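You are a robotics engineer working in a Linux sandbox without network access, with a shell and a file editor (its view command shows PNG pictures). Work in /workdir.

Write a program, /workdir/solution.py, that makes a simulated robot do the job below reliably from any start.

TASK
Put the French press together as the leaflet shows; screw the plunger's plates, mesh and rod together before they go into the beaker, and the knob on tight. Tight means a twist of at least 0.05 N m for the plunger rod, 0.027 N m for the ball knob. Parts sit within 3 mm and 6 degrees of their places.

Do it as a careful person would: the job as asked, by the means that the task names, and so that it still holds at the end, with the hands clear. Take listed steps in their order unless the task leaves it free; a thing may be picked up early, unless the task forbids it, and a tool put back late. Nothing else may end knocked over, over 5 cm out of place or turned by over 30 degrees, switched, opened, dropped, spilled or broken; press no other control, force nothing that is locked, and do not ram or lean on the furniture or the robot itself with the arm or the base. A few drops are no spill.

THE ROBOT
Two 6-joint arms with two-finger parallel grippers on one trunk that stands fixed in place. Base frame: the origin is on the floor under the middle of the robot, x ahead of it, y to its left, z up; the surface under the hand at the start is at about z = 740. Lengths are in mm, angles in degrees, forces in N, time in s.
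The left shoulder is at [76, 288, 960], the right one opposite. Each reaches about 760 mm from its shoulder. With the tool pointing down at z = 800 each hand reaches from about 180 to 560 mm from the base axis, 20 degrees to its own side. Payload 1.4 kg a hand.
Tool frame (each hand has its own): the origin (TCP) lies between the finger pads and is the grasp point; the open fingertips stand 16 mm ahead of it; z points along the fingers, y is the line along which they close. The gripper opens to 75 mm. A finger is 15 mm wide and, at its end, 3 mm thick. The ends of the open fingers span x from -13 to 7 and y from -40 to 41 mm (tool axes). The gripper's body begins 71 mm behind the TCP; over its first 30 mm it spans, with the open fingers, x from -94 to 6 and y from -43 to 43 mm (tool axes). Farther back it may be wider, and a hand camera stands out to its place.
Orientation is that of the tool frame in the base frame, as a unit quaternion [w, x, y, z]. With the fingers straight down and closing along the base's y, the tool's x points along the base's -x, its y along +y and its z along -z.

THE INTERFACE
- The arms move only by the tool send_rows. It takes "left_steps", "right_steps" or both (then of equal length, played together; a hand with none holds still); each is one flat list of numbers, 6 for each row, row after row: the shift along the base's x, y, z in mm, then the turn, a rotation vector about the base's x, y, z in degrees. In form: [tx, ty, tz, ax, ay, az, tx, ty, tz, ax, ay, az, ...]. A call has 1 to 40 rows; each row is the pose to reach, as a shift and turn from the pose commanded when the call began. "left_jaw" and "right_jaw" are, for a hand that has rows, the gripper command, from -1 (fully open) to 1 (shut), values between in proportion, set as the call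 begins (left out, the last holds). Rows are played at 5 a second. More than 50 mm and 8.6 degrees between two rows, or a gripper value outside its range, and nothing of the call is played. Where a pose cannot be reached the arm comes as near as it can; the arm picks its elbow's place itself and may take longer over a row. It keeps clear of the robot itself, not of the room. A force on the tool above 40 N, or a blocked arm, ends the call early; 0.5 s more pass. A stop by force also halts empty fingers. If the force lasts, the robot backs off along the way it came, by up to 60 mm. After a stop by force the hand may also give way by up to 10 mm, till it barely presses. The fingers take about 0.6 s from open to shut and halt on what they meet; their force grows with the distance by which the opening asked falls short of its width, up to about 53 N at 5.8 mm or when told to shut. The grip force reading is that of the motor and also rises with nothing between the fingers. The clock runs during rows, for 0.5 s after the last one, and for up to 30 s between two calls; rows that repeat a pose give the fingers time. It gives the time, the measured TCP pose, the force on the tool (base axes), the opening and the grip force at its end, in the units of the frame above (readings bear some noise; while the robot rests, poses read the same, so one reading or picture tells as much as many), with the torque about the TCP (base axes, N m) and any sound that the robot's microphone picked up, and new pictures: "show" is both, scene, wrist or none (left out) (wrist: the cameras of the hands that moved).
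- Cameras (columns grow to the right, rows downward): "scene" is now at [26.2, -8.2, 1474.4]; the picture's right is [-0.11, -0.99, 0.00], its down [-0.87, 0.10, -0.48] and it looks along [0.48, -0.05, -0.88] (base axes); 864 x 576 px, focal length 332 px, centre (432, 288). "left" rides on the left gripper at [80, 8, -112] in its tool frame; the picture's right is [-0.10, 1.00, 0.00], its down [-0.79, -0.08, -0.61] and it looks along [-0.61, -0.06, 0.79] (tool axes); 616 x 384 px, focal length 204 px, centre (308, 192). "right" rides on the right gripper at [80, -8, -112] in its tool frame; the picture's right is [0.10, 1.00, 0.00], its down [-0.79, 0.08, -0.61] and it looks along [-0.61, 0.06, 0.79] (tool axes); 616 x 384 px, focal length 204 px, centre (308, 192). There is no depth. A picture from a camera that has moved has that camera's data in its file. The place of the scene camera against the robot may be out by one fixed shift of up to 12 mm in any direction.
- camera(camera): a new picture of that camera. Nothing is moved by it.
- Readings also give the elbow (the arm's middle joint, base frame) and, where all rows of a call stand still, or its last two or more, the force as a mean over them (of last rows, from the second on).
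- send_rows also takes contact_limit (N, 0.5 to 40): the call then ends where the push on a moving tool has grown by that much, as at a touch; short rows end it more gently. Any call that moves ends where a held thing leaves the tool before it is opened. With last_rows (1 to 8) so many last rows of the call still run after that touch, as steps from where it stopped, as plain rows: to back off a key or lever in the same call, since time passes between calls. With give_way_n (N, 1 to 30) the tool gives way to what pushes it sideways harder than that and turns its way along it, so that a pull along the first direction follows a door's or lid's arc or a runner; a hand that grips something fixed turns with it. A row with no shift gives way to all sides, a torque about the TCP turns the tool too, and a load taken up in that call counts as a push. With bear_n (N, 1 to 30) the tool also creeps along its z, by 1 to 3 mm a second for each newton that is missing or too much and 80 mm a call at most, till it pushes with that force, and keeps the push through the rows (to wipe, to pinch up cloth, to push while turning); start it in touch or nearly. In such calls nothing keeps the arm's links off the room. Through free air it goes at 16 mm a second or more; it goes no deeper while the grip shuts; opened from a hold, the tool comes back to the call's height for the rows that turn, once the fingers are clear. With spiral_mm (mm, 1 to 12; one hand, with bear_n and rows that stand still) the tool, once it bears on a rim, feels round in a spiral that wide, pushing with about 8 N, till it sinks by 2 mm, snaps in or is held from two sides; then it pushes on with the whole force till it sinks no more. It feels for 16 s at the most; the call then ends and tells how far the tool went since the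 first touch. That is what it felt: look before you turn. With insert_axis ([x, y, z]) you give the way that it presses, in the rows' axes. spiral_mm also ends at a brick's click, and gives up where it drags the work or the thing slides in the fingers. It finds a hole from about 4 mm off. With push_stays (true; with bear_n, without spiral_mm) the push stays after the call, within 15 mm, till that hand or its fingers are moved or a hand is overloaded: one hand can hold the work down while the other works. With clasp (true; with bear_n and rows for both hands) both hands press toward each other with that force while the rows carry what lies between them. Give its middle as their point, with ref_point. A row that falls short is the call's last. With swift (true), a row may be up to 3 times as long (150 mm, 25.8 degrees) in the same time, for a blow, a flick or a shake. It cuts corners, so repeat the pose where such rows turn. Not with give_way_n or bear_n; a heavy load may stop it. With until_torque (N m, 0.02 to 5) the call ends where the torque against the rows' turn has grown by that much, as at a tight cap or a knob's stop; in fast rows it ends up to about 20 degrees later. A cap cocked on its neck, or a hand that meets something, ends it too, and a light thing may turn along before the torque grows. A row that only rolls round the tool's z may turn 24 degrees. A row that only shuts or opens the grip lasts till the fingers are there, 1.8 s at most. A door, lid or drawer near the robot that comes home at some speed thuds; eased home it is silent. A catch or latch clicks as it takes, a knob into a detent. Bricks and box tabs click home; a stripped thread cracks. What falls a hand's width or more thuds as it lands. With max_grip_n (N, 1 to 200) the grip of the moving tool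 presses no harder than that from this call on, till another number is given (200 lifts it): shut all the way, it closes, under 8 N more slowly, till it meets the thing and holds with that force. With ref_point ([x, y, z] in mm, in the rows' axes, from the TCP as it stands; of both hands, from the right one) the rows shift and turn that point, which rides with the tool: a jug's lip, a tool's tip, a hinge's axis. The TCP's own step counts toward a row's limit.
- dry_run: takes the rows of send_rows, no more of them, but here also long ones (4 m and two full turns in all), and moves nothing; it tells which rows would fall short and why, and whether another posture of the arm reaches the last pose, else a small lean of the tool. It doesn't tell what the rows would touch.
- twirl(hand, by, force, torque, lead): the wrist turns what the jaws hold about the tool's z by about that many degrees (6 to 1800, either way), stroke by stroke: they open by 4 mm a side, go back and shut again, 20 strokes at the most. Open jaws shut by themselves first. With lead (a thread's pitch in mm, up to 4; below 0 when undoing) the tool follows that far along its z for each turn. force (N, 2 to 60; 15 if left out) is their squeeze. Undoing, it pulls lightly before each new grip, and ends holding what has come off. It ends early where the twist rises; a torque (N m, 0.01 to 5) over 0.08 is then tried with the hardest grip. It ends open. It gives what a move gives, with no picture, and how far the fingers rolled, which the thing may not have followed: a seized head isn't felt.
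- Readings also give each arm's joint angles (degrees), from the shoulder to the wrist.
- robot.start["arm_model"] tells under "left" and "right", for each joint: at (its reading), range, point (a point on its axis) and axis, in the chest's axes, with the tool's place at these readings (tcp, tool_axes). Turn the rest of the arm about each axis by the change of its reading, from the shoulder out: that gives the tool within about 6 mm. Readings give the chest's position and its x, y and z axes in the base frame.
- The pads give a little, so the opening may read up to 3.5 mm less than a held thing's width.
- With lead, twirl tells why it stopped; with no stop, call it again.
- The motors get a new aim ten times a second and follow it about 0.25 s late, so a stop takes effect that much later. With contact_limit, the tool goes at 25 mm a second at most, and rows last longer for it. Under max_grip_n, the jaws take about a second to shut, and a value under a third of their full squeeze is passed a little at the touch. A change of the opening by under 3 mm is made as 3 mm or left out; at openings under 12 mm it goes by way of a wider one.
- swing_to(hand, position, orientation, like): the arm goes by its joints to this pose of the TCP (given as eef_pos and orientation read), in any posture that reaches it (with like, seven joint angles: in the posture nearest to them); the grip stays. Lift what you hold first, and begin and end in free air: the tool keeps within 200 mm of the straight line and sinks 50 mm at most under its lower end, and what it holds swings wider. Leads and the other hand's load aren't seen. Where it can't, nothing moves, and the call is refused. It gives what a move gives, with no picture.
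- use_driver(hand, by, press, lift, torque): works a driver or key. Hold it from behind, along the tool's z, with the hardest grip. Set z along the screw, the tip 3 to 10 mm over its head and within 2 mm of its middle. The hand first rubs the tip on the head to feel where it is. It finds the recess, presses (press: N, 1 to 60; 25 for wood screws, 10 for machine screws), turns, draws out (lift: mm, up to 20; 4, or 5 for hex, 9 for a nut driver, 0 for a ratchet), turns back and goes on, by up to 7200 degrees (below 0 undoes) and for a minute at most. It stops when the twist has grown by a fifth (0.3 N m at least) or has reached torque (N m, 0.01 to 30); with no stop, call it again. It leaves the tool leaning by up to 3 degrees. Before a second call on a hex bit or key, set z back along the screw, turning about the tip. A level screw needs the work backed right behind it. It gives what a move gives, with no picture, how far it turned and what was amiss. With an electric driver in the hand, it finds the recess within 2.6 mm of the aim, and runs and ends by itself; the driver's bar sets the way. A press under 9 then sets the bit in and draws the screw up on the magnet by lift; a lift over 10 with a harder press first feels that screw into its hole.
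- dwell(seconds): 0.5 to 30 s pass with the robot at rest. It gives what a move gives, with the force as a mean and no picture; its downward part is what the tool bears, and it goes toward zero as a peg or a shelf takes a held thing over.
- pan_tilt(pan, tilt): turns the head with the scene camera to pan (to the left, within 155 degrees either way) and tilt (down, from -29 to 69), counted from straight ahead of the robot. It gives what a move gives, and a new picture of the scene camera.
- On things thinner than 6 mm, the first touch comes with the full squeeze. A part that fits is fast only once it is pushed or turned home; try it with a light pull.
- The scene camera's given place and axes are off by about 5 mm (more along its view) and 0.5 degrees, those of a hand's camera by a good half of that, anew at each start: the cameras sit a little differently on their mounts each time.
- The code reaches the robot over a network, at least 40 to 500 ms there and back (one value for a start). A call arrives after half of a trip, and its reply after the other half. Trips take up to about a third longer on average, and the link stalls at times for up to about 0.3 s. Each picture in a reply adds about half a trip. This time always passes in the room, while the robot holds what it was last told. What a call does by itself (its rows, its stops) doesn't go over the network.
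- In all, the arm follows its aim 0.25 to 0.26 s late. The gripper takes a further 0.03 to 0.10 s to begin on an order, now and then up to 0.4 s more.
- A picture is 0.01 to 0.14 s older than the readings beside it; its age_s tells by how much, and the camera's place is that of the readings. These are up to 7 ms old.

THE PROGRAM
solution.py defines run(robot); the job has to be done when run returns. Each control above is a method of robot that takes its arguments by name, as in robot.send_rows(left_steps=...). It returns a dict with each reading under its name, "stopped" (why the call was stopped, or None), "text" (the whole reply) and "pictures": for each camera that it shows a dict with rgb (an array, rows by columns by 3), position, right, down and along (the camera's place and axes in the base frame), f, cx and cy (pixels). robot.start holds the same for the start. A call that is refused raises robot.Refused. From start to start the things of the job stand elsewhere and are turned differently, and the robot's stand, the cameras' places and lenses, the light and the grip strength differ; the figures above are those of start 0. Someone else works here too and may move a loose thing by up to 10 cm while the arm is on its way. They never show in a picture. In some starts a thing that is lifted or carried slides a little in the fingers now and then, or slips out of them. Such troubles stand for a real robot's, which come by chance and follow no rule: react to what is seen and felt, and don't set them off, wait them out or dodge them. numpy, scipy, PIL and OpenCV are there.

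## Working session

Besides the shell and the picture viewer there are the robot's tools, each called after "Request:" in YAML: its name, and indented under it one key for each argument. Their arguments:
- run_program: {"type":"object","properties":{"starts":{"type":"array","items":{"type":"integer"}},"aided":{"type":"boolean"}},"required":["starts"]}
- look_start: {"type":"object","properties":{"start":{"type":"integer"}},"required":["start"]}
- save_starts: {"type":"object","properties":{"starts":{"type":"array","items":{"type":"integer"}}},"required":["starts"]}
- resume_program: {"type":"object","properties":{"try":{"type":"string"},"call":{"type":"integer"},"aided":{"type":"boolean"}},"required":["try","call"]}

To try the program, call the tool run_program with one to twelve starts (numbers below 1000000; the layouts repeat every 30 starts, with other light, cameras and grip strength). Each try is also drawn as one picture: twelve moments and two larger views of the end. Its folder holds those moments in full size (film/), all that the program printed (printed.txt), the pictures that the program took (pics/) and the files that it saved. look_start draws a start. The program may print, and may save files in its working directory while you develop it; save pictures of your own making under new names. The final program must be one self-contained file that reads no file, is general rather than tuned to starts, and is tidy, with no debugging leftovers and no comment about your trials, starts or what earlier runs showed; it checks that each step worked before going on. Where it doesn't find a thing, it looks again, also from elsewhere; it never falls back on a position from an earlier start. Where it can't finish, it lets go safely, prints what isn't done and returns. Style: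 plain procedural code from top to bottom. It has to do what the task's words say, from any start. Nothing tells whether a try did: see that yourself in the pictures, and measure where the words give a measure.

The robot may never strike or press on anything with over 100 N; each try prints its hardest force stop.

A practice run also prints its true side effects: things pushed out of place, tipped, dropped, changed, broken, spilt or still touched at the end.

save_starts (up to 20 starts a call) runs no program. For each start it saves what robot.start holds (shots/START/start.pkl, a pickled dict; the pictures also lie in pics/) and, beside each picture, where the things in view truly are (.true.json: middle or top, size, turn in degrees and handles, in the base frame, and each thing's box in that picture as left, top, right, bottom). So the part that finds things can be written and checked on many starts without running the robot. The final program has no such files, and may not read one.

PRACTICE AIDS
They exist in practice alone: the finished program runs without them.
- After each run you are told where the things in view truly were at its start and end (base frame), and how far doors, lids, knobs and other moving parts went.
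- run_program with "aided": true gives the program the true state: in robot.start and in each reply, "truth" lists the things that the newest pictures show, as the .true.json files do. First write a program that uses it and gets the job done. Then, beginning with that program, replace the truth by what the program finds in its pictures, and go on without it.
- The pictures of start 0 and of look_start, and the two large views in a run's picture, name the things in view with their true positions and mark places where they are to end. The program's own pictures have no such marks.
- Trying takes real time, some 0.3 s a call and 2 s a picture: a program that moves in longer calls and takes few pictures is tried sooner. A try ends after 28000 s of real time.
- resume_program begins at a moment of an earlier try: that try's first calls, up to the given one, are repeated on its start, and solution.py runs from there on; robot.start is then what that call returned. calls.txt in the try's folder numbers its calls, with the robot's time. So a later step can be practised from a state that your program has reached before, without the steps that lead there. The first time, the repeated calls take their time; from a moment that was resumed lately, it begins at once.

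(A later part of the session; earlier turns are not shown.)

```bash
cd /workdir && cat src/10_geometry.py src/20_shapes.py src/30_vision.py src/40_arm.py
```

```text
import cv2
import numpy as np
from scipy.ndimage import maximum_filter1d
from scipy.optimize import least_squares
from scipy.spatial.transform import Rotation

UP = np.array([0.0, 0.0, 1.0])
TABLE = 740.0


class Mishap(Exception):
    """Something went wrong in a step."""


# ---------------------------------------------------------------- poses (4 x 4, mm and degrees)

def rotation(turn):
    return cv2.Rodrigues(np.radians(np.asarray(turn, float)))[0]


def turn_of(matrix):
    return Rotation.from_matrix(matrix[:3, :3]).as_rotvec(degrees=True)


def pose(place=(0, 0, 0), axes=np.eye(3)):
    result = np.eye(4)
    result[:3, :3], result[:3, 3] = axes, place
    return result


def inverse(frame):
    return pose(-frame[:3, :3].T @ frame[:3, 3], frame[:3, :3].T)


def carry(frame, points):
    return np.asarray(points, float) @ frame[:3, :3].T + frame[:3, 3]


def shifted(frame, shift):
    return pose(shift) @ frame


def turned(frame, turn, about):
    axes = rotation(turn)
    return pose(about - axes @ about, axes) @ frame


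def unit(vectors):
    return vectors / (np.linalg.norm(vectors, axis=-1, keepdims=True) + 1e-12)


def length(vector):
    return float(np.linalg.norm(vector))


def heading(vector):
    return float(np.degrees(np.arctan2(vector[1], vector[0])))


def level(angle):
    return np.array([np.cos(np.radians(angle)), np.sin(np.radians(angle)), 0.0])


def wrapped(angle, period=360):
    return (angle + period / 2) % period - period / 2


def tool_axes(yaw, pitch=0.0):
    """Fingers down, then swung forward by pitch toward the heading yaw."""
    return rotation(UP * yaw) @ rotation([0, -pitch, 0]) @ np.diag([-1.0, 1.0, -1.0])


def righting(axis):
    """The turn that makes this axis upright."""
    return unit(np.cross(axis, UP)) * lean(axis)


def lean(axis):
    return float(np.degrees(np.arccos(np.clip(axis[2], -1, 1))))


# ---------------------------------------------------------------- the shapes of the things

def lathe(*sections, smooth=(), faint=(), holes=(0, 0, 0, 0), clear=False):
    """A round thing from its half sections: (radius, height) corners, anticlockwise.

    Smooth corners show only in its outline, faint ones not at all; a clear thing hides nothing.
    holes: their number, their ring's radius, their own radius and their height."""
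    solid = np.zeros((700, 200), np.uint8)
    sections = [np.array(section, float) for section in sections]
    for section in sections:
        cv2.fillPoly(solid, [np.round(section * 4).astype(np.int32)], 1)
    solid = cv2.erode(solid, np.ones((3, 3), np.uint8)) * (not clear)
    corners = np.vstack(sections)
    return dict(sections=sections, solid=solid, smooth=smooth, faint=faint, holes=holes,
                radius=corners[:, 0].max(), height=corners[:, 1].max())


def arc(radius, middle, first, last):
    return [(round(radius * np.cos(a), 3), middle + radius * np.sin(a)) for a in np.radians(np.linspace(first, last, 9))]


DOME = [(25, 20.6), (20, 23), (15, 25), (10, 26.3)]
BALL = arc(13.65, 12.3, -58, 90)
FRAME = lathe([(0, 0), (37, 0), (34, 10), (34, 28), (33, 28), (30.8, 26.3), (30.8, 10), (0, 10)],
              [(30.8, 79.5), (34, 79.5), (34, 98), (33, 98), (30.8, 96.3)], smooth=[(33, 28), (33, 98)])
BEAKER = lathe([(0, 0), (30, 0), (30, 125), (0, 125)], [(0, 3), (27, 3)], clear=True)
PLATE = lathe([(0, 0), (25, 0), (25, 10), (3, 10), (3, 28), (1.8, 30), (0, 30)],
              smooth=[(3, 10), (3, 28), (1.8, 30)], faint=[(25, 0)], holes=(6, 15.5, 4.05, 10))
MESH = lathe([(3.8, 2), (6, 0), (23, 0), (25.6, 1.2), (23, 2.2)], faint=[(6, 0), (23, 0), (23, 2.2)])
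SPRING = lathe([(3.5, 6), (6, 0), (26, 0), (21.5, 6)], faint=[(6, 0), (26, 0), (21.5, 6)], holes=(10, 14.4, 2.4, 6))
SHAFT = [(0, 0), (7, 0), (7, 27.5), (3, 32), (3, 115), (3, 146), (3, 153), (1.6, 155), (0, 155)]
ROD = lathe(SHAFT, smooth=[(3, 115), (3, 153), (1.6, 155)], faint=[(3, 32)])
ROD_IN_SOCKET = lathe(SHAFT, [(8.2, 0), (12.6, 0), (12.6, 11), (8.2, 11)], smooth=ROD["smooth"], faint=[(3, 32), (7, 0), (8.2, 0), (12.6, 0)])
PLUNGER = dict(ROD, holes=(10, 14.4, 2.4, 0))  # the rod with the spring plate's holes at its foot
COLLAR = lathe([(21, 0), (26, 0), (26, 16.5), (29.75, 16.5), (29.75, 25), (22.5, 25), (21, 23.6)], smooth=[(22.5, 25)])
LID = lathe([(3.4, 27), (3.4, 0), (20, 0), (20, 7), (29.7, 7), (29.7, 16), *DOME], smooth=DOME)
KNOB = lathe([(0, 1), *BALL], smooth=BALL)
TRAY = dict(height=14.0)
HANDLE = np.array([[38, 0, 90], [60, 0, 90], [73, 0, 79], [73, 0, 33], [60, 0, 22], [38, 0, 22]], float)  # its middle line

# The left hand's open fingers in its tool frame; the right hand is its mirror image.
FINGER_EDGES = np.array([[[-9.3, -37.5, 9.4], [-37.4, -37.5, -30.3]], [[-6.3, 37.5, 16.4], [-36.2, 37.5, -30.7]],
                         [[5.0, -42.2, 10.2], [5.0, -44.8, -3.8]], [[5.0, -45.9, -10.3], [5.0, -55.8, -33.9]],
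                         [[5.0, 41.1, 13.1], [5.0, 44.3, -4.1]], [[5.0, 45.8, -11.4], [5.0, 58.6, -42.0]]])
FINGER_CORNERS = np.array([[5, 0, 18], [5, 4, 18], [-6, 0, 17], [-50, 0, -50], [5, 23, -45], [5, 26, -66], [5, 0, -66]], float)
FINGERTIP = np.array([0.0, 0.0, 16.3])
PALM_CORNERS = np.array([[5, 62, -58], [5, -64, -58], [-8, 62, -110], [-8, -62, -110]], float)


def tray_edges(eye):
    """Points and directions on the outline of a tray, whose rim is rounded, as seen from eye."""
    along, rounding = np.arange(-86.0, 87, 4)[:, None], 4.7
    points, directions = [], []
    for side in (0, 90, 180, 270):
        outward, beyond = level(side), eye @ level(side) - 100
        middle = (100 - rounding) * outward + UP * (rounding if beyond > 0 else TRAY["height"] - rounding)
        points.append(middle + rounding * unit(eye[2] * outward - beyond * UP) + along * level(side + 90))
        directions.append(np.tile(level(side + 90), (len(along), 1)))
    return np.vstack(points), np.vstack(directions)


def circle(radius, spacing):
    """Points on a level circle, and its directions there."""
    angles = np.linspace(0, 2 * np.pi, max(8, int(2 * np.pi * radius / spacing)), endpoint=False)
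    spokes = np.c_[np.cos(angles), np.sin(angles), 0 * angles]
    return radius * spokes, np.cross(UP, spokes)


def round_edges(shape, eye, spacing):
    """Points and directions on the creases and the outline of a round thing, as seen from eye."""
    edges = []
    eye_radius, eye_angle = length(eye[:2]), np.arctan2(eye[1], eye[0])
    for section in shape["sections"]:
        sides = np.roll(section, -1, 0) - section
        for k, (radius, height) in enumerate(section):
            if (radius, height) in shape["faint"]:
                continue
            grazing = [(sides[j, 1] * radius + sides[j, 0] * (eye[2] - height), sides[j, 1]) for j in (k - 1, k)]
            if radius > 0:
                points, directions = circle(radius, spacing)
                before, after = (b * points @ eye / radius > a for a, b in grazing)
                shown = (before != after) | ((radius, height) not in shape["smooth"])
                edges.append((points[shown] + UP * height, directions[shown]))
            (a, b), following = grazing[1], tuple(section[(k + 1) % len(section)])
            if abs(a) < abs(b) * eye_radius and radius + following[0] > 0 and following not in shape["faint"]:
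                count = max(1, round(length(sides[k]) / spacing))
                line = section[k] + (np.arange(count)[:, None] + 0.5) / count * sides[k]
                for angle in eye_angle + np.arccos(a / b / eye_radius) * np.array([1, -1]):
                    spread = np.array([[np.cos(angle), np.sin(angle), 0], UP])
                    edges.append((line @ spread, np.tile(unit(sides[k]) @ spread, (count, 1))))
    count, ring, radius, height = shape["holes"]
    for k in range(count):
        points, directions = circle(radius, spacing)
        edges.append((points + ring * level(360 * k / count) + UP * height, directions))
    return [np.vstack(column) for column in zip(*edges)]


def hides(shape, frame, points, eye):
    """Which points this round thing hides from eye."""
    back = inverse(frame)
    points, eye = carry(back, points), carry(back, eye)
    rays = points[:, None] + unit(eye - points)[:, None] * np.arange(1.0, 200, 1.5)[:, None]
    radius, height = np.hypot(rays[..., 0], rays[..., 1]) * 4, rays[..., 2] * 4
    rows, columns = shape["solid"].shape
    cells = shape["solid"][np.clip(height + 0.5, 0, rows - 1).astype(int), np.clip(radius + 0.5, 0, columns - 1).astype(int)]
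    return (cells * (height > 0)).any(1)


def edges_of(shape, frame, view, others=()):
    """The edges of a thing that nothing else of the job hides, in its own axes."""
    eye = view["camera"][:3, 3]
    own_eye = carry(inverse(frame), eye)
    if shape is TRAY:
        return tray_edges(own_eye)
    if "points" in shape:
        return shape["points"], shape["directions"]
    points, directions = round_edges(shape, own_eye, 2.5 * length(own_eye - UP * shape["height"] / 2) / view["f"])
    seen = np.ones(len(points), bool)
    for other, other_frame in [(shape, frame), *others]:
        seen &= ~hides(other, other_frame, carry(frame, points), eye)
    return points[seen], directions[seen]


# ---------------------------------------------------------------- fitting shapes to pictures

TINT = 1.5  # how much more a change of colour counts for an edge than one of brightness


def camera_of(picture):
    return pose(picture["position"], np.array([picture["right"], picture["down"], picture["along"]], float).T)


def view_of(picture, camera):
    """A picture with its camera's pose and a map of the directions of its edges."""
    image = cv2.GaussianBlur(np.asarray(picture["rgb"], np.float32), (0, 0), 0.7)
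    tinted = image + TINT * (image - image.mean(2, keepdims=True))
    smooth = cv2.GaussianBlur(tinted, (0, 0), 0.7)
    slope = (cv2.Sobel(smooth, -1, 1, 0) + 1j * cv2.Sobel(smooth, -1, 0, 1)) / 8
    power = (np.abs(slope) ** 2).sum(2)
    grain = float(np.percentile(power, 35)) + 0.1
    field = (slope ** 2).sum(2) / (power + 8 * grain + 1.5)
    return dict(image=image, tinted=tinted, field=field, grain=grain ** 0.5, camera=camera, f=picture["f"],
                centre=np.array([picture["cx"], picture["cy"]]) - 0.5, open=np.ones(image.shape[:2], bool))


def project(view, points):
    local = carry(inverse(view["camera"]), points)
    return local[..., :2] / np.maximum(local[..., 2:], 1.0) * view["f"] + view["centre"]


def pixel_values(layer, pixels):
    """The layer at these pixels, and zero outside it."""
    x, y = np.moveaxis(np.round(pixels).astype(int), -1, 0)
    inside = (x > 2) & (y > 2) & (x < layer.shape[1] - 3) & (y < layer.shape[0] - 3)
    return layer[y * inside, x * inside] * inside


def colours_at(image, pixels):
    flat = np.asarray(pixels, np.float32).reshape(len(pixels), -1, 2)
    return cv2.remap(image, flat, None, cv2.INTER_CUBIC, borderMode=cv2.BORDER_REPLICATE).reshape(*pixels.shape[:-1], 3)


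def in_sight(view, points, pixels):
    """Which points are in the picture and not behind the hand's own fingers."""
    seen = pixel_values(view["open"], pixels)
    if "fingers" in view:
        across = carry(inverse(view["tool"]), points)[..., 1]
        eye = carry(inverse(view["tool"]), view["camera"][:3, 3])[1]
        for side, mask in view["fingers"].items():
            behind = np.maximum(side * across, side * eye) > view["opening"] / 2 - 1
            seen &= ~(behind & pixel_values(mask, pixels))
    return seen


def edge_lines(view, frame, points, directions):
    """The pixels of a thing's edge points, the normals of the edges there, and which are in sight."""
    placed = carry(frame, points)
    pixels = project(view, placed)
    along = unit(project(view, carry(frame, points + 0.1 * directions)) - pixels)
    return placed, pixels, along[:, ::-1] * [-1, 1], in_sight(view, placed, pixels)


def nearest_edges(view, pixels, normals, window):
    """How far along its normal the picture's edge lies from each pixel, and how plain it is."""
    steps = np.arange(-window - 1, window + 1.01, 0.5)
    along = normals[:, ::-1] * [-1, 1]
    grid = (pixels[:, None, None] + normals[:, None, None] * steps[:, None, None]
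            + along[:, None, None] * np.array([-1.0, 0, 1])[:, None])
    profile = colours_at(view["tinted"], grid).mean(2)
    slope = np.linalg.norm(profile[:, 2:] - profile[:, :-2], axis=2)
    middle, steps = slope[:, 1:-1], steps[2:-2]
    peaks = (middle >= slope[:, :-2]) & (middle > slope[:, 2:])
    merit = peaks * np.sqrt(np.maximum(middle - view["grain"], 0)) * np.exp(-0.5 * (steps / (0.7 * window)) ** 2)
    rows, best = np.arange(len(pixels)), merit.argmax(1)
    before, top, after = slope[rows, best], slope[rows, best + 1], slope[rows, best + 2]
    offsets = steps[best] + np.clip(0.25 * (after - before) / (2 * top - before - after + 1e-6), -0.5, 0.5)
    return offsets, (merit[rows, best] > 0) * top ** 2 / (top ** 2 + (4 * view["grain"] + 1) ** 2)


def fit(view, shape, frame, play, others=(), windows=(3, 2, 1.5, 1.5), expected=None, pivot=(0, 0, 0)):
    """Move a thing's pose till its edges lie on the picture's.

    play tells how far it may differ from the expected pose: three shifts, and three turns about its point pivot.
    Gives the pose, the share of edge points that match, and their number."""
    expected = frame if expected is None else expected
    stiffness = 1 / np.maximum(np.asarray(play, float), 1e-3) ** 2
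    for window in windows:
        points, directions = edges_of(shape, frame, view, others)
        if len(points) < 10:
            return frame, 0.0, 0
        _, pixels, normals, seen = edge_lines(view, frame, points, directions)
        if seen.sum() < 10:
            return frame, 0.0, 0
        points, pixels, normals = points[seen], pixels[seen], normals[seen]
        offsets, plain = nearest_edges(view, pixels, normals, window)
        targets = pixels + normals * offsets[:, None]
        for spread in (window / 2, window / 3, window / 4):
            placed, about = carry(frame, points), carry(frame, pivot)
            pixels = project(view, placed)
            misses = np.sum((targets - pixels) * normals, 1)
            pull = np.stack([np.sum((project(view, placed + 0.01 * e) - pixels) * normals, 1) for e in np.eye(3)], 1) * 100
            slopes = np.c_[pull, np.radians(np.cross(placed - about, pull))]
            weights = plain / (1 + (misses / spread) ** 2) ** 2
            astray = np.r_[about - carry(expected, pivot), turn_of(frame @ inverse(expected))]
            step = np.linalg.solve(slopes.T * weights @ slopes + np.diag(stiffness), slopes.T @ (weights * misses) - stiffness * astray)
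            frame = shifted(turned(frame, step[3:], about), step[:3])
    return frame, float(np.mean(plain * (np.abs(misses) < 0.7))), len(points)


def search(view, shape, frame, reach, others=(), axes=np.eye(3)[:2], count=4):
    """The likeliest poses of a thing among those shifted by up to reach along the two axes, and spun."""
    pixel = length(carry(frame, UP * shape["height"] / 2) - view["camera"][:3, 3]) / view["f"]
    tiles = int(np.ceil(reach / 25))
    half = reach / tiles
    line = np.linspace(-half, half, 2 * int(half / pixel / 1.2 + 1) + 1)
    grid = np.stack(np.meshgrid(line, line), -1).reshape(-1, 2) @ axes
    holes = shape.get("holes", [0])[0]
    spins = np.arange(0, 360 / holes, 6) if holes else [0]
    found = []
    for i, j, spin in np.ndindex(tiles, tiles, len(spins)):
        tile = shifted(frame, (half * (2 * np.array([i, j]) + 1) - reach) @ axes) @ pose(axes=rotation(UP * spins[spin]))
        points, directions = edges_of(shape, tile, view, others)
        stride = len(points) // 120 + 1
        placed, _, normals, _ = edge_lines(view, tile, points[::stride], directions[::stride])
        placed = placed + grid[:, None]
        pixels = project(view, placed)
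        seen = in_sight(view, placed, pixels)
        match = (pixel_values(view["field"], pixels) * (normals[:, 0] - 1j * normals[:, 1]) ** 2).real
        scores = (match * seen).sum(1) / (0.5 * seen.sum(1) + 0.5 * seen.shape[1] + 1)
        for _ in range(count):
            best = scores.argmax()
            found.append((scores[best], shifted(tile, grid[best])))
            scores[np.linalg.norm(grid - grid[best], axis=1) < 2.5 * pixel] = -1
    return [candidate for _, candidate in sorted(found, key=lambda item: -item[0])[:count]]


def locate(view, shape, frame, reach, play, others=(), axes=np.eye(3)[:2]):
    """Search for a thing near a pose and fit it. Gives what fit gives."""
    fits = [fit(view, shape, candidate, play, others) for candidate in search(view, shape, frame, reach, others, axes)]
    most = max(result[2] for result in fits) + 1
    return max(fits, key=lambda result: result[1] * (1 + result[2] / most))


# ---------------------------------------------------------------- the arms: readings and true poses

JOINTS = [0, 1, 3, 4, 5, 6]
SAG = np.array([0, 0.06, 0.05, 0.5, 1.7, 0])  # degrees that a joint bends unread for each N m
SOFTNESS = np.array([0.72, 0.72, 0.72, 1.43, 5.7, 5.7]) + SAG  # and that it stays behind its aim in all


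def new_arm(robot, side):
    """All that is known about one arm."""
    start, model = robot.start, robot.start["arm_model"][side]
    arm = dict(robot=robot, side=side, sign=1 if side == "left" else -1, offsets=np.zeros(6), stand=np.eye(4), mount=np.eye(4),
               sightings=[], touches=[], load=None,
               chest=pose(start["chest position"], np.array(start["chest axes"], float).T),
               tool=pose(model["tcp"], Rotation.from_matrix(np.array(model["tool_axes"]).T).as_matrix()),
               points=np.array(model["point"], float)[JOINTS], axes=unit(np.array(model["axis"], float)[JOINTS]),
               at=np.array(model["at"], float)[JOINTS], limits=np.array(model["range"], float)[JOINTS])
    arm["shoulder"] = carry(arm["chest"], arm["points"][0])
    take_reading(arm, start)
    arm["aim"] = arm["joints"]
    arm["given_mount"] = inverse(chain(arm, arm["joints"])[0]) @ camera_of(start["pictures"][side])
    return arm


def chain(arm, joints):
    """The tool's pose at these joint angles, and a point on each joint's axis with its direction."""
    frame, points, axes = arm["chest"], [], []
    for point, axis, angle in zip(arm["points"], arm["axes"], joints - arm["at"]):
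        points.append(carry(frame, point))
        axes.append(frame[:3, :3] @ axis)
        frame = frame @ turned(np.eye(4), axis * angle, point)
    return frame @ arm["tool"], np.array(points), np.array(axes)


def true_chain(arm, joints):
    """The same with the errors of the arm's stand, its joints' offsets and their sag under its weight."""
    tool, points, axes = chain(arm, joints)
    masses = [(1, 1.3, points[1:3].mean(0)), (2, 0.9, points[2:4].mean(0)), (3, 0.45, points[3:5].mean(0)),
              (4, 0.35, points[5]), (5, 0.8, carry(tool, [-35, 0, -95]))]
    torques = sum((np.arange(6) <= last) * np.sum(np.cross(place - points, -0.00981 * mass * UP) * axes, 1)
                  for last, mass, place in masses)
    tool, points, axes = chain(arm, joints + arm["offsets"] + SAG * torques)
    return arm["stand"] @ tool, carry(arm["stand"], points), axes @ arm["stand"][:3, :3].T


def solve(arm, goal, joints, model=true_chain):
    """Joint readings near the given ones that bring the tool to goal, and by how much they miss it."""
    for _ in range(25):
        tool, points, axes = model(arm, joints)
        miss = np.r_[goal[:3, 3] - tool[:3, 3], 5 * turn_of(goal @ inverse(tool))]
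        if length(miss) < 0.02:
            break
        slopes = np.c_[np.radians(np.cross(axes, tool[:3, 3] - points)), 5 * axes].T
        step = np.linalg.solve(slopes.T @ slopes + 0.01 * np.eye(6), slopes.T @ miss)
        joints = np.clip(joints + step * min(1, 25 / np.abs(step).max()), *arm["limits"].T)
    return joints, length(miss)


def take_reading(arm, reply):
    side = arm["side"]
    w, x, y, z = reply[side + "_orientation"]
    read = pose(reply[side + "_eef_pos"], Rotation.from_quat([x, y, z, w]).as_matrix())
    arm["joints"] = solve(arm, read, np.array(reply[side + "_joint angles"], float)[JOINTS], chain)[0]
    arm["opening"] = reply[side + "_opening"]
    arm["force"] = np.array(reply[side + "_contact_force"], float)


def tool_pose(arm):
    return true_chain(arm, arm["joints"])[0]


def place_view(arm, view):
    view["tool"] = true_chain(arm, view["joints"])[0]
    view["camera"] = view["tool"] @ arm["mount"] @ arm["given_mount"]
    return view


def hand_view(arm, picture):
    """A hand camera's picture, with the true pose of the camera and the places of the fingers in it."""
    joints = solve(arm, camera_of(picture) @ inverse(arm["given_mount"]), arm["joints"], chain)[0]
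    view = place_view(arm, dict(view_of(picture, None), picture=picture, joints=joints, opening=arm["opening"]))

    def covered(corners):
        mask = np.zeros(view["open"].shape, np.uint8)
        cv2.fillConvexPoly(mask, cv2.convexHull(project(view, carry(view["tool"], corners)).round().astype(np.int32)), 1)
        return cv2.dilate(mask, np.ones((5, 5), np.uint8)) > 0

    view["open"] = ~covered(PALM_CORNERS)
    view["fingers"] = {side: covered((FINGER_CORNERS + [0, arm["opening"] / 2, 0]) * [1, side, 1]) for side in (-1, 1)}
    return view


def fit_mount(arm, picture):
    """How the camera truly sits on the hand, from the open fingers in its picture; and how well they match."""
    ends = (FINGER_EDGES + np.sign(FINGER_EDGES) * [0, (arm["opening"] - 75) / 2, 0]) * [1, arm["sign"], 1]
    lines = [np.linspace(a, b, int(length(b - a) / 2)) for a, b in ends]
    shape = dict(points=np.vstack(lines), directions=unit(np.vstack([np.gradient(line, axis=0) for line in lines])), height=0)
    view = view_of(picture, arm["given_mount"])
    across, along = view["camera"][:3, :2].T, view["camera"][:3, 2]
    play = [4, 4, 4, 0.2, 0.2, 0.2]
    fits = [locate(view, shape, pose(along * depth), 8, play, axes=across) for depth in (-8, -4, 0, 4, 8)]
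    frame, match, _ = fit(view, shape, max(fits, key=lambda result: result[1])[0], play, expected=np.eye(4))
    return inverse(frame), match
```

```bash
cd /workdir && cat src/50_motion.py src/60_survey.py src/65_finding.py
```

```text
# ---------------------------------------------------------------- moving

def send(arm, path, opening=None, look=False, **options):
    """Send the arm through these joint readings. Gives a view at the end, if asked for."""
    side = arm["side"]
    if opening is not None:
        options[side + "_jaw"] = float(np.clip(1 - opening / 37.5, -1, 1))
    for first in range(0, len(path), 40):
        part, start = path[first:first + 40], chain(arm, arm["aim"])[0]
        goals = [chain(arm, joints)[0] for joints in part]
        rows = [np.r_[goal[:3, 3] - start[:3, 3], turn_of(goal @ inverse(start))] for goal in goals]
        reply = arm["robot"].send_rows(**{side + "_steps": np.round(rows, 3).ravel().tolist()}, **options,
                                       show="wrist" if look and first + 40 >= len(path) else "none")
        take_reading(arm, reply)
        arm["aim"] = arm["joints"] if reply["stopped"] or "out of reach" in reply["text"] else part[-1]
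        arm["tight"] = "the torque grew" in (reply["stopped"] or "")
        if reply["stopped"] and not arm["tight"]:
            raise Mishap(f"the {side} arm was stopped: {reply['stopped']}")
    if look:
        picture = reply.get("pictures", {}).get(side)
        return hand_view(arm, picture) if picture else look_now(arm)


def look_now(arm):
    view = hand_view(arm, arm["robot"].camera(camera=arm["side"])["pictures"][arm["side"]])
    arm["joints"] = view["joints"]
    return view


def aim_pose(arm):
    return true_chain(arm, arm["aim"])[0]


def between(start, goal, step):
    """Poses on the straight way from start to goal, at most step and 7 degrees apart."""
    shift, turn = goal[:3, 3] - start[:3, 3], turn_of(goal @ inverse(start))
    count = int(np.ceil(max(length(shift) / step, length(turn) / 7, 1)))
    return [shifted(turned(start, turn * share, start[:3, 3]), shift * share) for share in np.arange(1, count + 1) / count]


def move(arm, *goals, step=36.0, rest=1, **options):
    """Take the tool along straight lines through these poses, and rest for some rows."""
    path = [arm["aim"]]
    for start, goal in zip([aim_pose(arm), *goals], goals):
        for waypoint in between(start, goal, step):
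            joints, miss = solve(arm, waypoint, path[-1])
            if miss > 25:
                raise Mishap(f"the {arm['side']} hand doesn't reach {np.round(waypoint[:3, 3])}")
            pieces = len(between(chain(arm, path[-1])[0], chain(arm, joints)[0], 42))
            path += list(np.linspace(path[-1], joints, pieces + 1)[1:])
    return send(arm, path[1:] + path[-1:] * rest, **options)


def shift_hand(arm, shift, **options):
    return move(arm, shifted(aim_pose(arm), shift), **options)


def raise_hand(arm, height, **options):
    return move(arm, within_reach(arm, shifted(aim_pose(arm), UP * height), 0), step=10, **options)


def sag(arm):
    """How far the tool is below its aim; less than nothing where it presses on something."""
    return (aim_pose(arm) - tool_pose(arm))[2, 3]


def set_fingers(arm, opening, **options):
    return send(arm, [arm["aim"]] * 3, opening=opening, **options)


def grips(arm, width):
    return -4.5 < arm["opening"] - width < 1.2


def pressing(arm, joints, force):
    """The aim at which the soft joints stay at these angles and press the tool straight down with this force."""
    tool, points, axes = true_chain(arm, joints)
    return joints + SOFTNESS * np.sum(np.cross(tool[:3, 3] - points, -0.001 * force * UP) * axes, 1)


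def steer(arm, point, target, near):
    """Nudge the tool till this point of it is at target by the readings."""
    for _ in range(4):
        miss = target - carry(tool_pose(arm), point)
        if length(miss * [1, 1, 0.5]) < near:
            return
        miss[2] = max(miss[2], -7 - sag(arm))
        shift_hand(arm, miss * (0.9 if length(miss) > 4 else 0.7), step=10)


def lower(arm, point, target, step, push):
    """Take this point of the tool straight down to target. Tells how far above it something stopped it.

    It stops where the aim has gone push mm farther than the tool; the soft arm then presses with some 0.7 N a mm."""
    pressed = -2.0  # the joints' play, till the tool has begun to sink
    while True:
        miss = target - carry(tool_pose(arm), point)
        if miss[2] > -0.7 or pressed > push:
            return -miss[2]
        drop = min(step, 0.3 - miss[2]) if pressed < 2 else min(step, 3.0)
        shift_hand(arm, [*np.clip(0.7 * miss[:2], -1.5, 1.5), -drop], step=4)
        sunk = (target - carry(tool_pose(arm), point) - miss)[2]
        pressed = drop - sunk + (0 if sunk > 0.7 * drop else pressed)


# ---------------------------------------------------------------- reaching and keeping clear

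def bearing(arm, place):
    """The heading from the shoulder to a place."""
    return heading(np.asarray(place) - arm["shoulder"])


def reaches(arm, goal, spare=8.0):
    """Whether the tool can take this pose, and one a little higher and farther out."""
    toward = bearing(arm, goal[:3, 3])
    joints = np.array([-arm["sign"] * toward, 25, 80, 60, 90, 0])
    joints, miss = solve(arm, shifted(goal, spare * (level(toward) + UP)), joints)
    return miss < 0.1 and np.all(np.abs(joints[:, None] - arm["limits"]) > 2)


def within_reach(arm, goal, spare=8.0):
    """This pose of the tool, pitched away from the shoulder as far as it takes to reach it."""
    for pitch in range(0, 57, 3):
        pitched = turned(goal, -pitch * level(bearing(arm, goal[:3, 3]) + 90), goal[:3, 3])
        if reaches(arm, pitched, spare):
            return pitched
    raise Mishap(f"the {arm['side']} hand doesn't reach {np.round(goal[:3, 3])}")


def facing(arm, place, twist=0.0):
    """The tool's pose at a place, facing away from the shoulder but for a twist."""
    return within_reach(arm, pose(place, tool_axes(bearing(arm, place) + twist)))


def posts_of(part, frame=None):
    """Upright cylinders round a part, or along a tray's rim: rows of x, y, foot, top and radius."""
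    frame, shape = part["pose"] if frame is None else frame, part["shape"]
    if shape is TRAY:
        rings = [(95 * level(side) + along * level(side + 90), 5) for side in (0, 90, 180, 270) for along in range(-95, 95, 5)]
    else:
        rings = [((0, 0, 0), shape["radius"])] + [((60, 0, 0), 20)] * (shape is FRAME)
    return np.array([[*carry(frame, foot), frame[2, 3] + shape["height"], radius] for foot, radius in rings])


def hand_posts(arm, tool, opening):
    """The same round the fingers, the gripper's body and the camera."""
    half, side = opening / 2, 8 * arm["sign"]
    balls = np.array([[0, half + 2, 10, 8], [-8, half + 6, -12, 14], [-12, half + 11, -42, 19], [-45, half + 11, -45, 15],
                      [-5, 52, -66, 14], [-45, 52, -66, 14], [-80, 52, -66, 16], [-80, 18, -66, 16], [-5, 18, -66, 14]])
    balls = np.vstack([balls, balls * [1, -1, 1, 1], [[45, side / 2, -107, 14], [88, side, -118, 24]]])
    centres, radii = carry(tool, balls[:, :3]), balls[:, 3]
    return np.c_[centres[:, :2], centres[:, 2] - radii, centres[:, 2] + radii, radii]


def room(posts, things):
    """The least gap between these cylinders and the things, beside or above them."""
    others = np.vstack([[[0, 0, 0, 0, 0]]] + [posts_of(thing) for thing in things])
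    beside = np.linalg.norm(posts[:, None, :2] - others[:, :2], axis=2) - posts[:, None, 4] - others[:, 4]
    return np.maximum(beside, posts[:, None, 2] - others[:, 3]).min()


def clear_height(arm, tool, opening, things, lowest):
    """The height, from lowest on, at which this pose of the tool leaves the hand and its load room among the things."""
    posts, load = [hand_posts(arm, tool, opening)], arm["load"]
    if load:
        motion = shifted(tool @ load["in_hand"] @ inverse(load["pose"]), -UP * load["slack"])
        posts += [posts_of(part, motion @ part["pose"]) for part in load["stack"]]
    for height in np.arange(lowest, 1150, 10):
        if room(np.vstack(posts) + np.array([0, 0, 1, 1, 0]) * (height - tool[2, 3]), things) > 14:
            break
    return height


def travel(arm, goal, things, **options):
    """Go to goal so that the hand passes over the things. A load is kept as low as they allow."""
    start, load = aim_pose(arm), arm["load"]
    things = [thing for thing in things if not load or thing["stack"] is not load["stack"]]
    opening = max(arm["opening"], options.get("opening", 0))
    lowest = (min if load else max)(start[2, 3], goal[2, 3])
    ends = [shifted(end, UP * (lowest - end[2, 3])) for end in (start, goal)]
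    way = [ends[0], *between(*ends, 24)]
    heights = maximum_filter1d([clear_height(arm, tool, opening, things, lowest) for tool in way], 3)
    heights = np.minimum(np.maximum.accumulate(heights), np.maximum.accumulate(heights[::-1])[::-1])
    heights = np.r_[start[2, 3], heights, goal[2, 3]]
    corners = [within_reach(arm, shifted(tool, UP * (heights[k + 1] - lowest))) for k, tool in enumerate(way) if np.ptp(heights[k:k + 3]) > 1]
    return move(arm, *corners, goal, step=28.0 if load else 36.0, **options)


def park(arm):
    """Bring the empty hand up and out to its own side."""
    now = aim_pose(arm)
    rise = [facing(arm, [now[0, 3], now[1, 3], 975])] if now[2, 3] < 975 else []
    move(arm, *rise, facing(arm, [270, 470 * arm["sign"], 985]), opening=75)


def clear_away(arm):
    """Park a hand that isn't out at its own side."""
    if tool_pose(arm)[1, 3] * arm["sign"] < 440 or tool_pose(arm)[2, 3] < 950:
        park(arm)

# ---------------------------------------------------------------- the first look round

def table_map(view, height=TABLE + 8):
    """The picture laid out on the table in cells of 2 mm, with the table's own colour as 1."""
    x, y = np.meshgrid(np.arange(120.0, 800, 2), np.arange(-660.0, 560, 2), indexing="ij")
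    places = np.stack([x, y, np.full_like(x, height)], -1)
    pixels = project(view, places)
    seen = in_sight(view, places, pixels)
    colours = colours_at(view["image"], pixels)
    brightness = colours.sum(2) * seen
    white = np.median(colours[brightness > np.percentile(brightness[seen], 60)], axis=0)
    return places, colours / white, seen


def find_tray(view, blue):
    """The pose of the blue or the teal tray in a picture, or None."""
    places, colours, seen = table_map(view)
    red, green, azure = np.moveaxis(colours, -1, 0)
    own = azure if blue else green
    mask = seen & ((own - red) / (own + red + 0.05) > 0.13) & ((azure > 1.1 * green) == blue)
    mask = cv2.morphologyEx(mask.astype(np.uint8), cv2.MORPH_OPEN, np.ones((3, 3), np.uint8))
    count, labels = cv2.connectedComponents(cv2.dilate(mask, np.ones((7, 7), np.uint8)))
    best, best_match = None, 0.55
    for label in range(1, count):
        cells = places[(labels == label) & (mask > 0)][:, :2].astype(np.float32)
        middle, size, angle = cv2.minAreaRect(cells)
        if 140 < min(size) and max(size) < 280:
            play = [30, 30, 30, 8, 8, 8] if "tool" in view else [30, 30, 8, 1, 1, 8]
            frame, match, points = fit(view, TRAY, pose([*middle, TABLE], rotation(UP * angle)), play, windows=(12, 12, 8, 5, 3, 2, 1.5))
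            if match > best_match and points > 95:
                best, best_match = frame, match
    return best


def tray_sighting(view, blue, expected):
    """The outline of a tray in a view: points on the tray, their pixels and the edge's normals. None if unseen."""
    seen = find_tray(view, blue)
    if seen is None:
        return None
    seen = seen @ pose(axes=rotation(UP * 90 * round((heading(expected[:2, 0]) - heading(seen[:2, 0])) / 90)))
    points, directions = edges_of(TRAY, seen, view)
    _, pixels, normals, shown = edge_lines(view, seen, points, directions)
    offsets, plain = nearest_edges(view, pixels, normals, 1.5)
    keep = np.flatnonzero(shown & (plain > 0.5) & (np.abs(offsets) < 0.8))[::3]
    return view, blue, points[keep], (pixels + normals * offsets[:, None])[keep], normals[keep]


def fit_arm(arm, trays):
    """Set the arm's errors so that the trays lie flat and in one place in all its sightings, and its touches are on the table.

    Gives the trays' places."""
    def apply(values):
        arm["offsets"] = values[:6]
        arm["stand"] = shifted(turned(np.eye(4), [0, values[9], 0], np.array([350, 0, 900])), values[6:9])
        return [pose([x, y, TABLE], rotation(UP * yaw)) for x, y, yaw in values[10:].reshape(2, 3)]

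    def misses(values):
        places, result = apply(values), [values[:10] / [1.5, 2, 2, 4, 3, 4, 20, 20, 4, 1], (values[10:] - first) / 15]
        result.append([(carry(true_chain(arm, joints)[0], FINGERTIP)[2] - TABLE) / 0.3 for joints in arm["touches"]])
        for view, blue, points, pixels, normals in arm["sightings"]:
            place_view(arm, view)
            result += [np.arcsinh(np.sum((project(view, carry(places[blue], points)) - pixels) * normals, 1)) / 2,
                       (view["tool"] - chain(arm, view["joints"])[0])[:3, 3] / 12]
        return np.concatenate(result)

    first = np.ravel([[*tray[:2, 3], heading(tray[:2, 0])] for tray in trays])
    return apply(least_squares(misses, np.r_[np.zeros(10), first], method="lm", ftol=1e-4, max_nfev=500).x)


def calibrate(arm, trays):
    """Find the camera's seat and the arm's errors from pictures of the teal and the blue tray.

    Gives the trays' poses as this hand sees them, and the views."""
    own = int(arm["side"] == "left")
    middle = trays[own][:3, 3] + 215 * UP
    stands = [(middle - back * level(bearing(arm, middle) + twist), twist)
              for back, twist in [(130, 0), (105, 35), (105, -35), (-20, 0), (150, 20), (60, -20), (60, 20)]]
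    stands.insert(4, (np.array([330, (trays[0][1, 3] + trays[1][1, 3]) / 2, TABLE + 220]), 40 * arm["sign"]))
    sightings, views, best_mount = arm["sightings"], [], 0.0
    for place, twist in stands:
        picture = move(arm, facing(arm, place, twist), rest=2, look=True, opening=75)["picture"]
        mount, match = fit_mount(arm, picture) if best_mount < 0.9 else (None, 0)
        if match > best_mount:
            arm["mount"], best_mount = mount, match
        views.append(hand_view(arm, picture))
        sightings += filter(None, (tray_sighting(views[-1], blue, trays[blue]) for blue in (0, 1)))
        enough = len(views) >= 5 and sum(sighting[1] == own for sighting in sightings) >= 3 and best_mount > 0.8
        if sightings and (enough or len(views) == 1):
            trays = fit_arm(arm, trays)
        if enough:
            return trays, [place_view(arm, view) for view in views]
    raise Mishap(f"the {arm['side']} hand's camera doesn't see its tray or its fingers well enough")


def touch_table(arm, places, radius, near, things):
    """Feel the table with the shut fingers, about radius from the shoulder at one of these places, and note the readings."""
    costs = np.abs(np.linalg.norm((places - arm["shoulder"])[:, :2], axis=1) - radius) + 0.6 * np.linalg.norm(places - near, axis=1)
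    for place in places[np.argsort(costs)[:6000:12]]:
        tool = pose(place + UP * FINGERTIP[2], tool_axes(bearing(arm, place)))
        if room(hand_posts(arm, tool, 0), things) > 25:
            travel(arm, shifted(tool, UP * 22), things, opening=0)
            height = lower(arm, FINGERTIP, place - UP * 16, 4, 4)
            if 2 < height < 30:
                arm["touches"].append(arm["joints"])
            shift_hand(arm, UP * 35, step=12)
            return


def scene_view(robot, pan=0, tilt=55):
    picture = robot.pan_tilt(pan=pan, tilt=tilt)["pictures"]["scene"]
    return view_of(picture, camera_of(picture))



# ---------------------------------------------------------------- the parts, and where they are

# How freely a part shifts and turns: where it stands, as the fingers shut on it, and once it hangs in them.
STANDING = [20, 20, 0.02, 0.05, 0.05, 5]
GRIPPED = [3, 3, 0.1, 0.3, 0.3, 5]
CARRIED = [0.08, 0.08, 2, 0.7, 0.7, 2]


def new_part(name, shape, plain, grip, depth, width, squeeze, aside=0.0, perch=0.0, slack=10):
    """A part that starts on a stand of height perch; in a picture at least the share plain of its edges shows.

    It is gripped at the height grip, aside from its axis and depth beyond the TCP, where it has this width.
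    It can slide down by slack and still be held."""
    part = dict(name=name, shape=shape, plain=plain, grip=grip, depth=depth, width=width, squeeze=squeeze,
                aside=aside, perch=perch, slack=slack, pose=None, home=None, turns=0.0)
    part["stack"] = [part]
    return part


def spot(part, height):
    return carry(part["pose"], UP * height)


def foot_height(part):
    """How high a part's foot is above that of the lowest part that it is joined to."""
    return max([-carry(inverse(part["pose"]), spot(other, 0))[2] for other in part["stack"] if other is not part] + [0])


def bodies(parts):
    return [(part["shape"], part["pose"]) for part in parts]


def apart_from(job, *parts):
    """The known parts that are neither these nor joined to them."""
    return [part for part in job["parts"] if part["pose"] is not None and all(part["stack"] is not other["stack"] for other in parts)]


def put_at(part, frame):
    """Note a part's new pose; what is joined to it has gone along."""
    if part["pose"] is not None:
        motion = frame @ inverse(part["pose"])
        for other in part["stack"]:
            other["pose"] = motion @ other["pose"]
    part["pose"] = frame


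def covering(part, *others):
    """What may hide some of a part: the things joined to it, and these others with theirs."""
    return bodies([member for group in (part, *others) for member in group["stack"] if member is not part])


def see_standing(view, part, reach, *others):
    """Renew a standing part's pose from a view. Tells whether it is there; close to where it was, less of it need show."""
    frame, match, _ = locate(view, part["shape"], part["pose"], reach, STANDING, covering(part, *others))
    there = match > part["plain"] * (1 if reach > 5 else 0.8)
    if there:
        put_at(part, frame)
    return there


def hold_at(part, in_hand):
    """Note how a part has come to lie in the hand."""
    part["in_hand"] = part["as_gripped"] = in_hand


def see_held(view, part, *others, play=CARRIED):
    """Renew a held part's pose from a view. Tells whether it shows plainly."""
    put_at(part, view["tool"] @ part["in_hand"])
    frame, match, _ = fit(view, part["shape"], part["pose"], play, covering(part, *others),
                          expected=view["tool"] @ part["as_gripped"], pivot=UP * part["grip"])
    if match > part["plain"]:
        put_at(part, frame)
        part["in_hand"] = inverse(view["tool"]) @ frame
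    return match > part["plain"]


def rod_top(view, frame):
    """The height on the rod's axis at which its dark end shows against the bright table; None against a dark ground."""
    heights = np.arange(160.0, 112, -0.5)
    shade = colours_at(view["image"], project(view, carry(frame, heights[:, None] * UP))).mean(1)
    dark = np.flatnonzero(shade < 0.55 * shade[0])
    return heights[dark[0]] if len(dark) and shade[0] > 70 else None


def see_gripped(view, part):
    """Note how a standing part lies in the fingers, which have drawn it to their middle in shutting."""
    in_hand = inverse(view["tool"]) @ part["pose"]
    across = carry(in_hand, UP * part["grip"])[1]
    hold_at(part, shifted(in_hand, [0, np.sign(across) * part["aside"] - across, 0]))
    see_held(view, part, play=GRIPPED)
    hold_at(part, part["in_hand"])
    if part["name"] == "rod":
        part.update(top=rod_top(view, part["pose"]) or 155.0, shape=ROD if part["shape"] is ROD_IN_SOCKET else part["shape"])


def see_slide(view, part, *others):
    """Note it where a view shows plainly that a held part has slid down or swung in the fingers."""
    top = rod_top(view, view["tool"] @ part["in_hand"]) if part["name"] == "rod" else None
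    if top and top < part["top"] - 2:
        hold_at(part, part["in_hand"] @ pose(UP * (top - part["top"])))
    frame, shape, hidden = view["tool"] @ part["in_hand"], part["shape"], covering(part, *others)
    _, match, count = fit(view, shape, frame, CARRIED, hidden, pivot=UP * part["grip"])
    if match < part["plain"] + 0.15 and shape is not ROD:
        swing = view["tool"][:3, 1] * np.degrees(3.5 / max(shape["radius"], part["grip"]))
        fits = [fit(view, shape, shifted(turned(frame, swing * k, carry(frame, UP * part["grip"])), -UP * drop), CARRIED, hidden,
                    (3, 2, 1.5), pivot=UP * part["grip"])
                for k in ([0] if shape is KNOB or shape is PLUNGER else range(-3, 4)) for drop in range(0, part["slack"] + 7, 4)]
        other, better, _ = max(fits, key=lambda result: result[1] * (result[2] > 0.7 * count))
        if better > max(match, part["plain"]) + 0.15:
            hold_at(part, inverse(view["tool"]) @ other)


def face_handle(part, views):
    """Turn the frame's pose so that its x points along the handle, whose outline the views show."""
    line = np.vstack([np.linspace(a, b, int(length(b - a) / 4), endpoint=False) for a, b in zip(HANDLE, HANDLE[1:])])
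    directions = unit(np.gradient(line, axis=0))
    frames = [pose(part["pose"][:3, 3], rotation(UP * angle)) for angle in range(0, 360, 4)]
    scores = np.zeros(len(frames))
    for view in views:
        for k, frame in enumerate(frames):
            eye = view["camera"][:3, 3]
            across = 5.5 * unit(np.cross(directions, carry(inverse(frame), eye) - line))
            placed, pixels, normals, seen = edge_lines(view, frame, np.vstack([line + across, line - across]), np.vstack([directions] * 2))
            match = (pixel_values(view["field"], pixels) * (normals[:, 0] - 1j * normals[:, 1]) ** 2).real
            scores[k] += np.sum((match - 0.3) * (seen & ~hides(FRAME, frame, placed, eye)))
    part["pose"] = frames[scores.argmax()]


def at_home(part, place, within):
    """Whether a place is that at which a part was first found."""
    return part["home"] is None or length((place - part["home"])[:2]) < within


def clearance(part, place):
    """How high above the ground a part's foot is where it stands at a place: on its perch, or on the parts joined to it."""
    return part["perch"] * at_home(part, place, 25) + foot_height(part)


def rest_height(job, part, place):
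    """The height of a part's foot where it stands at a place, in a tray or on the table."""
    in_tray = any(np.abs(carry(inverse(tray), place)[:2]).max() < 97 for tray in job["trays"])
    return TABLE + 4 * in_tray + clearance(part, place)


def find(job, part, views, centre, reach):
    """Search several views for a part that stands within reach of centre. Tells whether it was found."""
    shape, others = part["shape"], apart_from(job, part)
    tried, best, best_score = [], None, part["plain"] + 0.08

    def vacant(frame):
        return all(length((frame - other["pose"])[:2, 3]) > 25 for other in others)

    for view in views:
        candidates = search(view, shape, pose([*centre[:2], rest_height(job, part, centre)]), reach, count=16)
        for candidate in list(filter(vacant, candidates))[:4]:
            sight = (candidate - view["camera"])[:3, 3]
            candidate = shifted(candidate, sight / sight[2] * (rest_height(job, part, candidate[:3, 3]) - candidate[2, 3]))
            if any(length((candidate - old)[:2, 3]) < 5 for old in tried):
                continue
            tried.append(candidate)
            frames, matches, counts = zip(*[locate(other, shape, candidate, 4, STANDING, bodies(others)) for other in views])
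            weights = np.minimum(2 * np.array(counts) / (max(counts) + 1), 1) * (np.array(counts) > 12)
            frame, score = frames[np.argmax(weights * matches)], weights @ matches / max(weights.sum(), 2)
            if score > best_score and vacant(frame):
                best, best_score = frame, score
    if best is not None:
        put_at(part, best)
        part["home"] = spot(part, 0) if part["home"] is None else part["home"]
        part["depth"] = max(part["depth"], FINGERTIP[2] - 1 - part["grip"] - clearance(part, spot(part, 0)))
        if shape is FRAME:
            face_handle(part, views)
    return best is not None


def look_for(job, arm, part, centre, reach):
    """Look round a place from above, and from more and more sides, till the part is found."""
    views = []
    for back, left, twist in [(90, 0, 25), (90, 0, -25), (150, 0, 0), (20, 0, 0), (70, 110, 0), (70, -110, 0)]:
        toward = bearing(arm, centre)
        place = np.r_[centre[:2], TABLE + 235] - back * level(toward) + left * level(toward + 90)
        radius = length((place - arm["shoulder"])[:2])
        place += (np.clip(radius, 200, 500) - radius) * level(bearing(arm, place))
        views.append(travel(arm, facing(arm, place, twist), apart_from(job), rest=2, look=True))
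        if len(views) >= 2 and find(job, part, views, centre, reach * (1 if len(views) < 5 else 1.7)):
            return
    raise Mishap(f"the {part['name']} is not to be seen")
```

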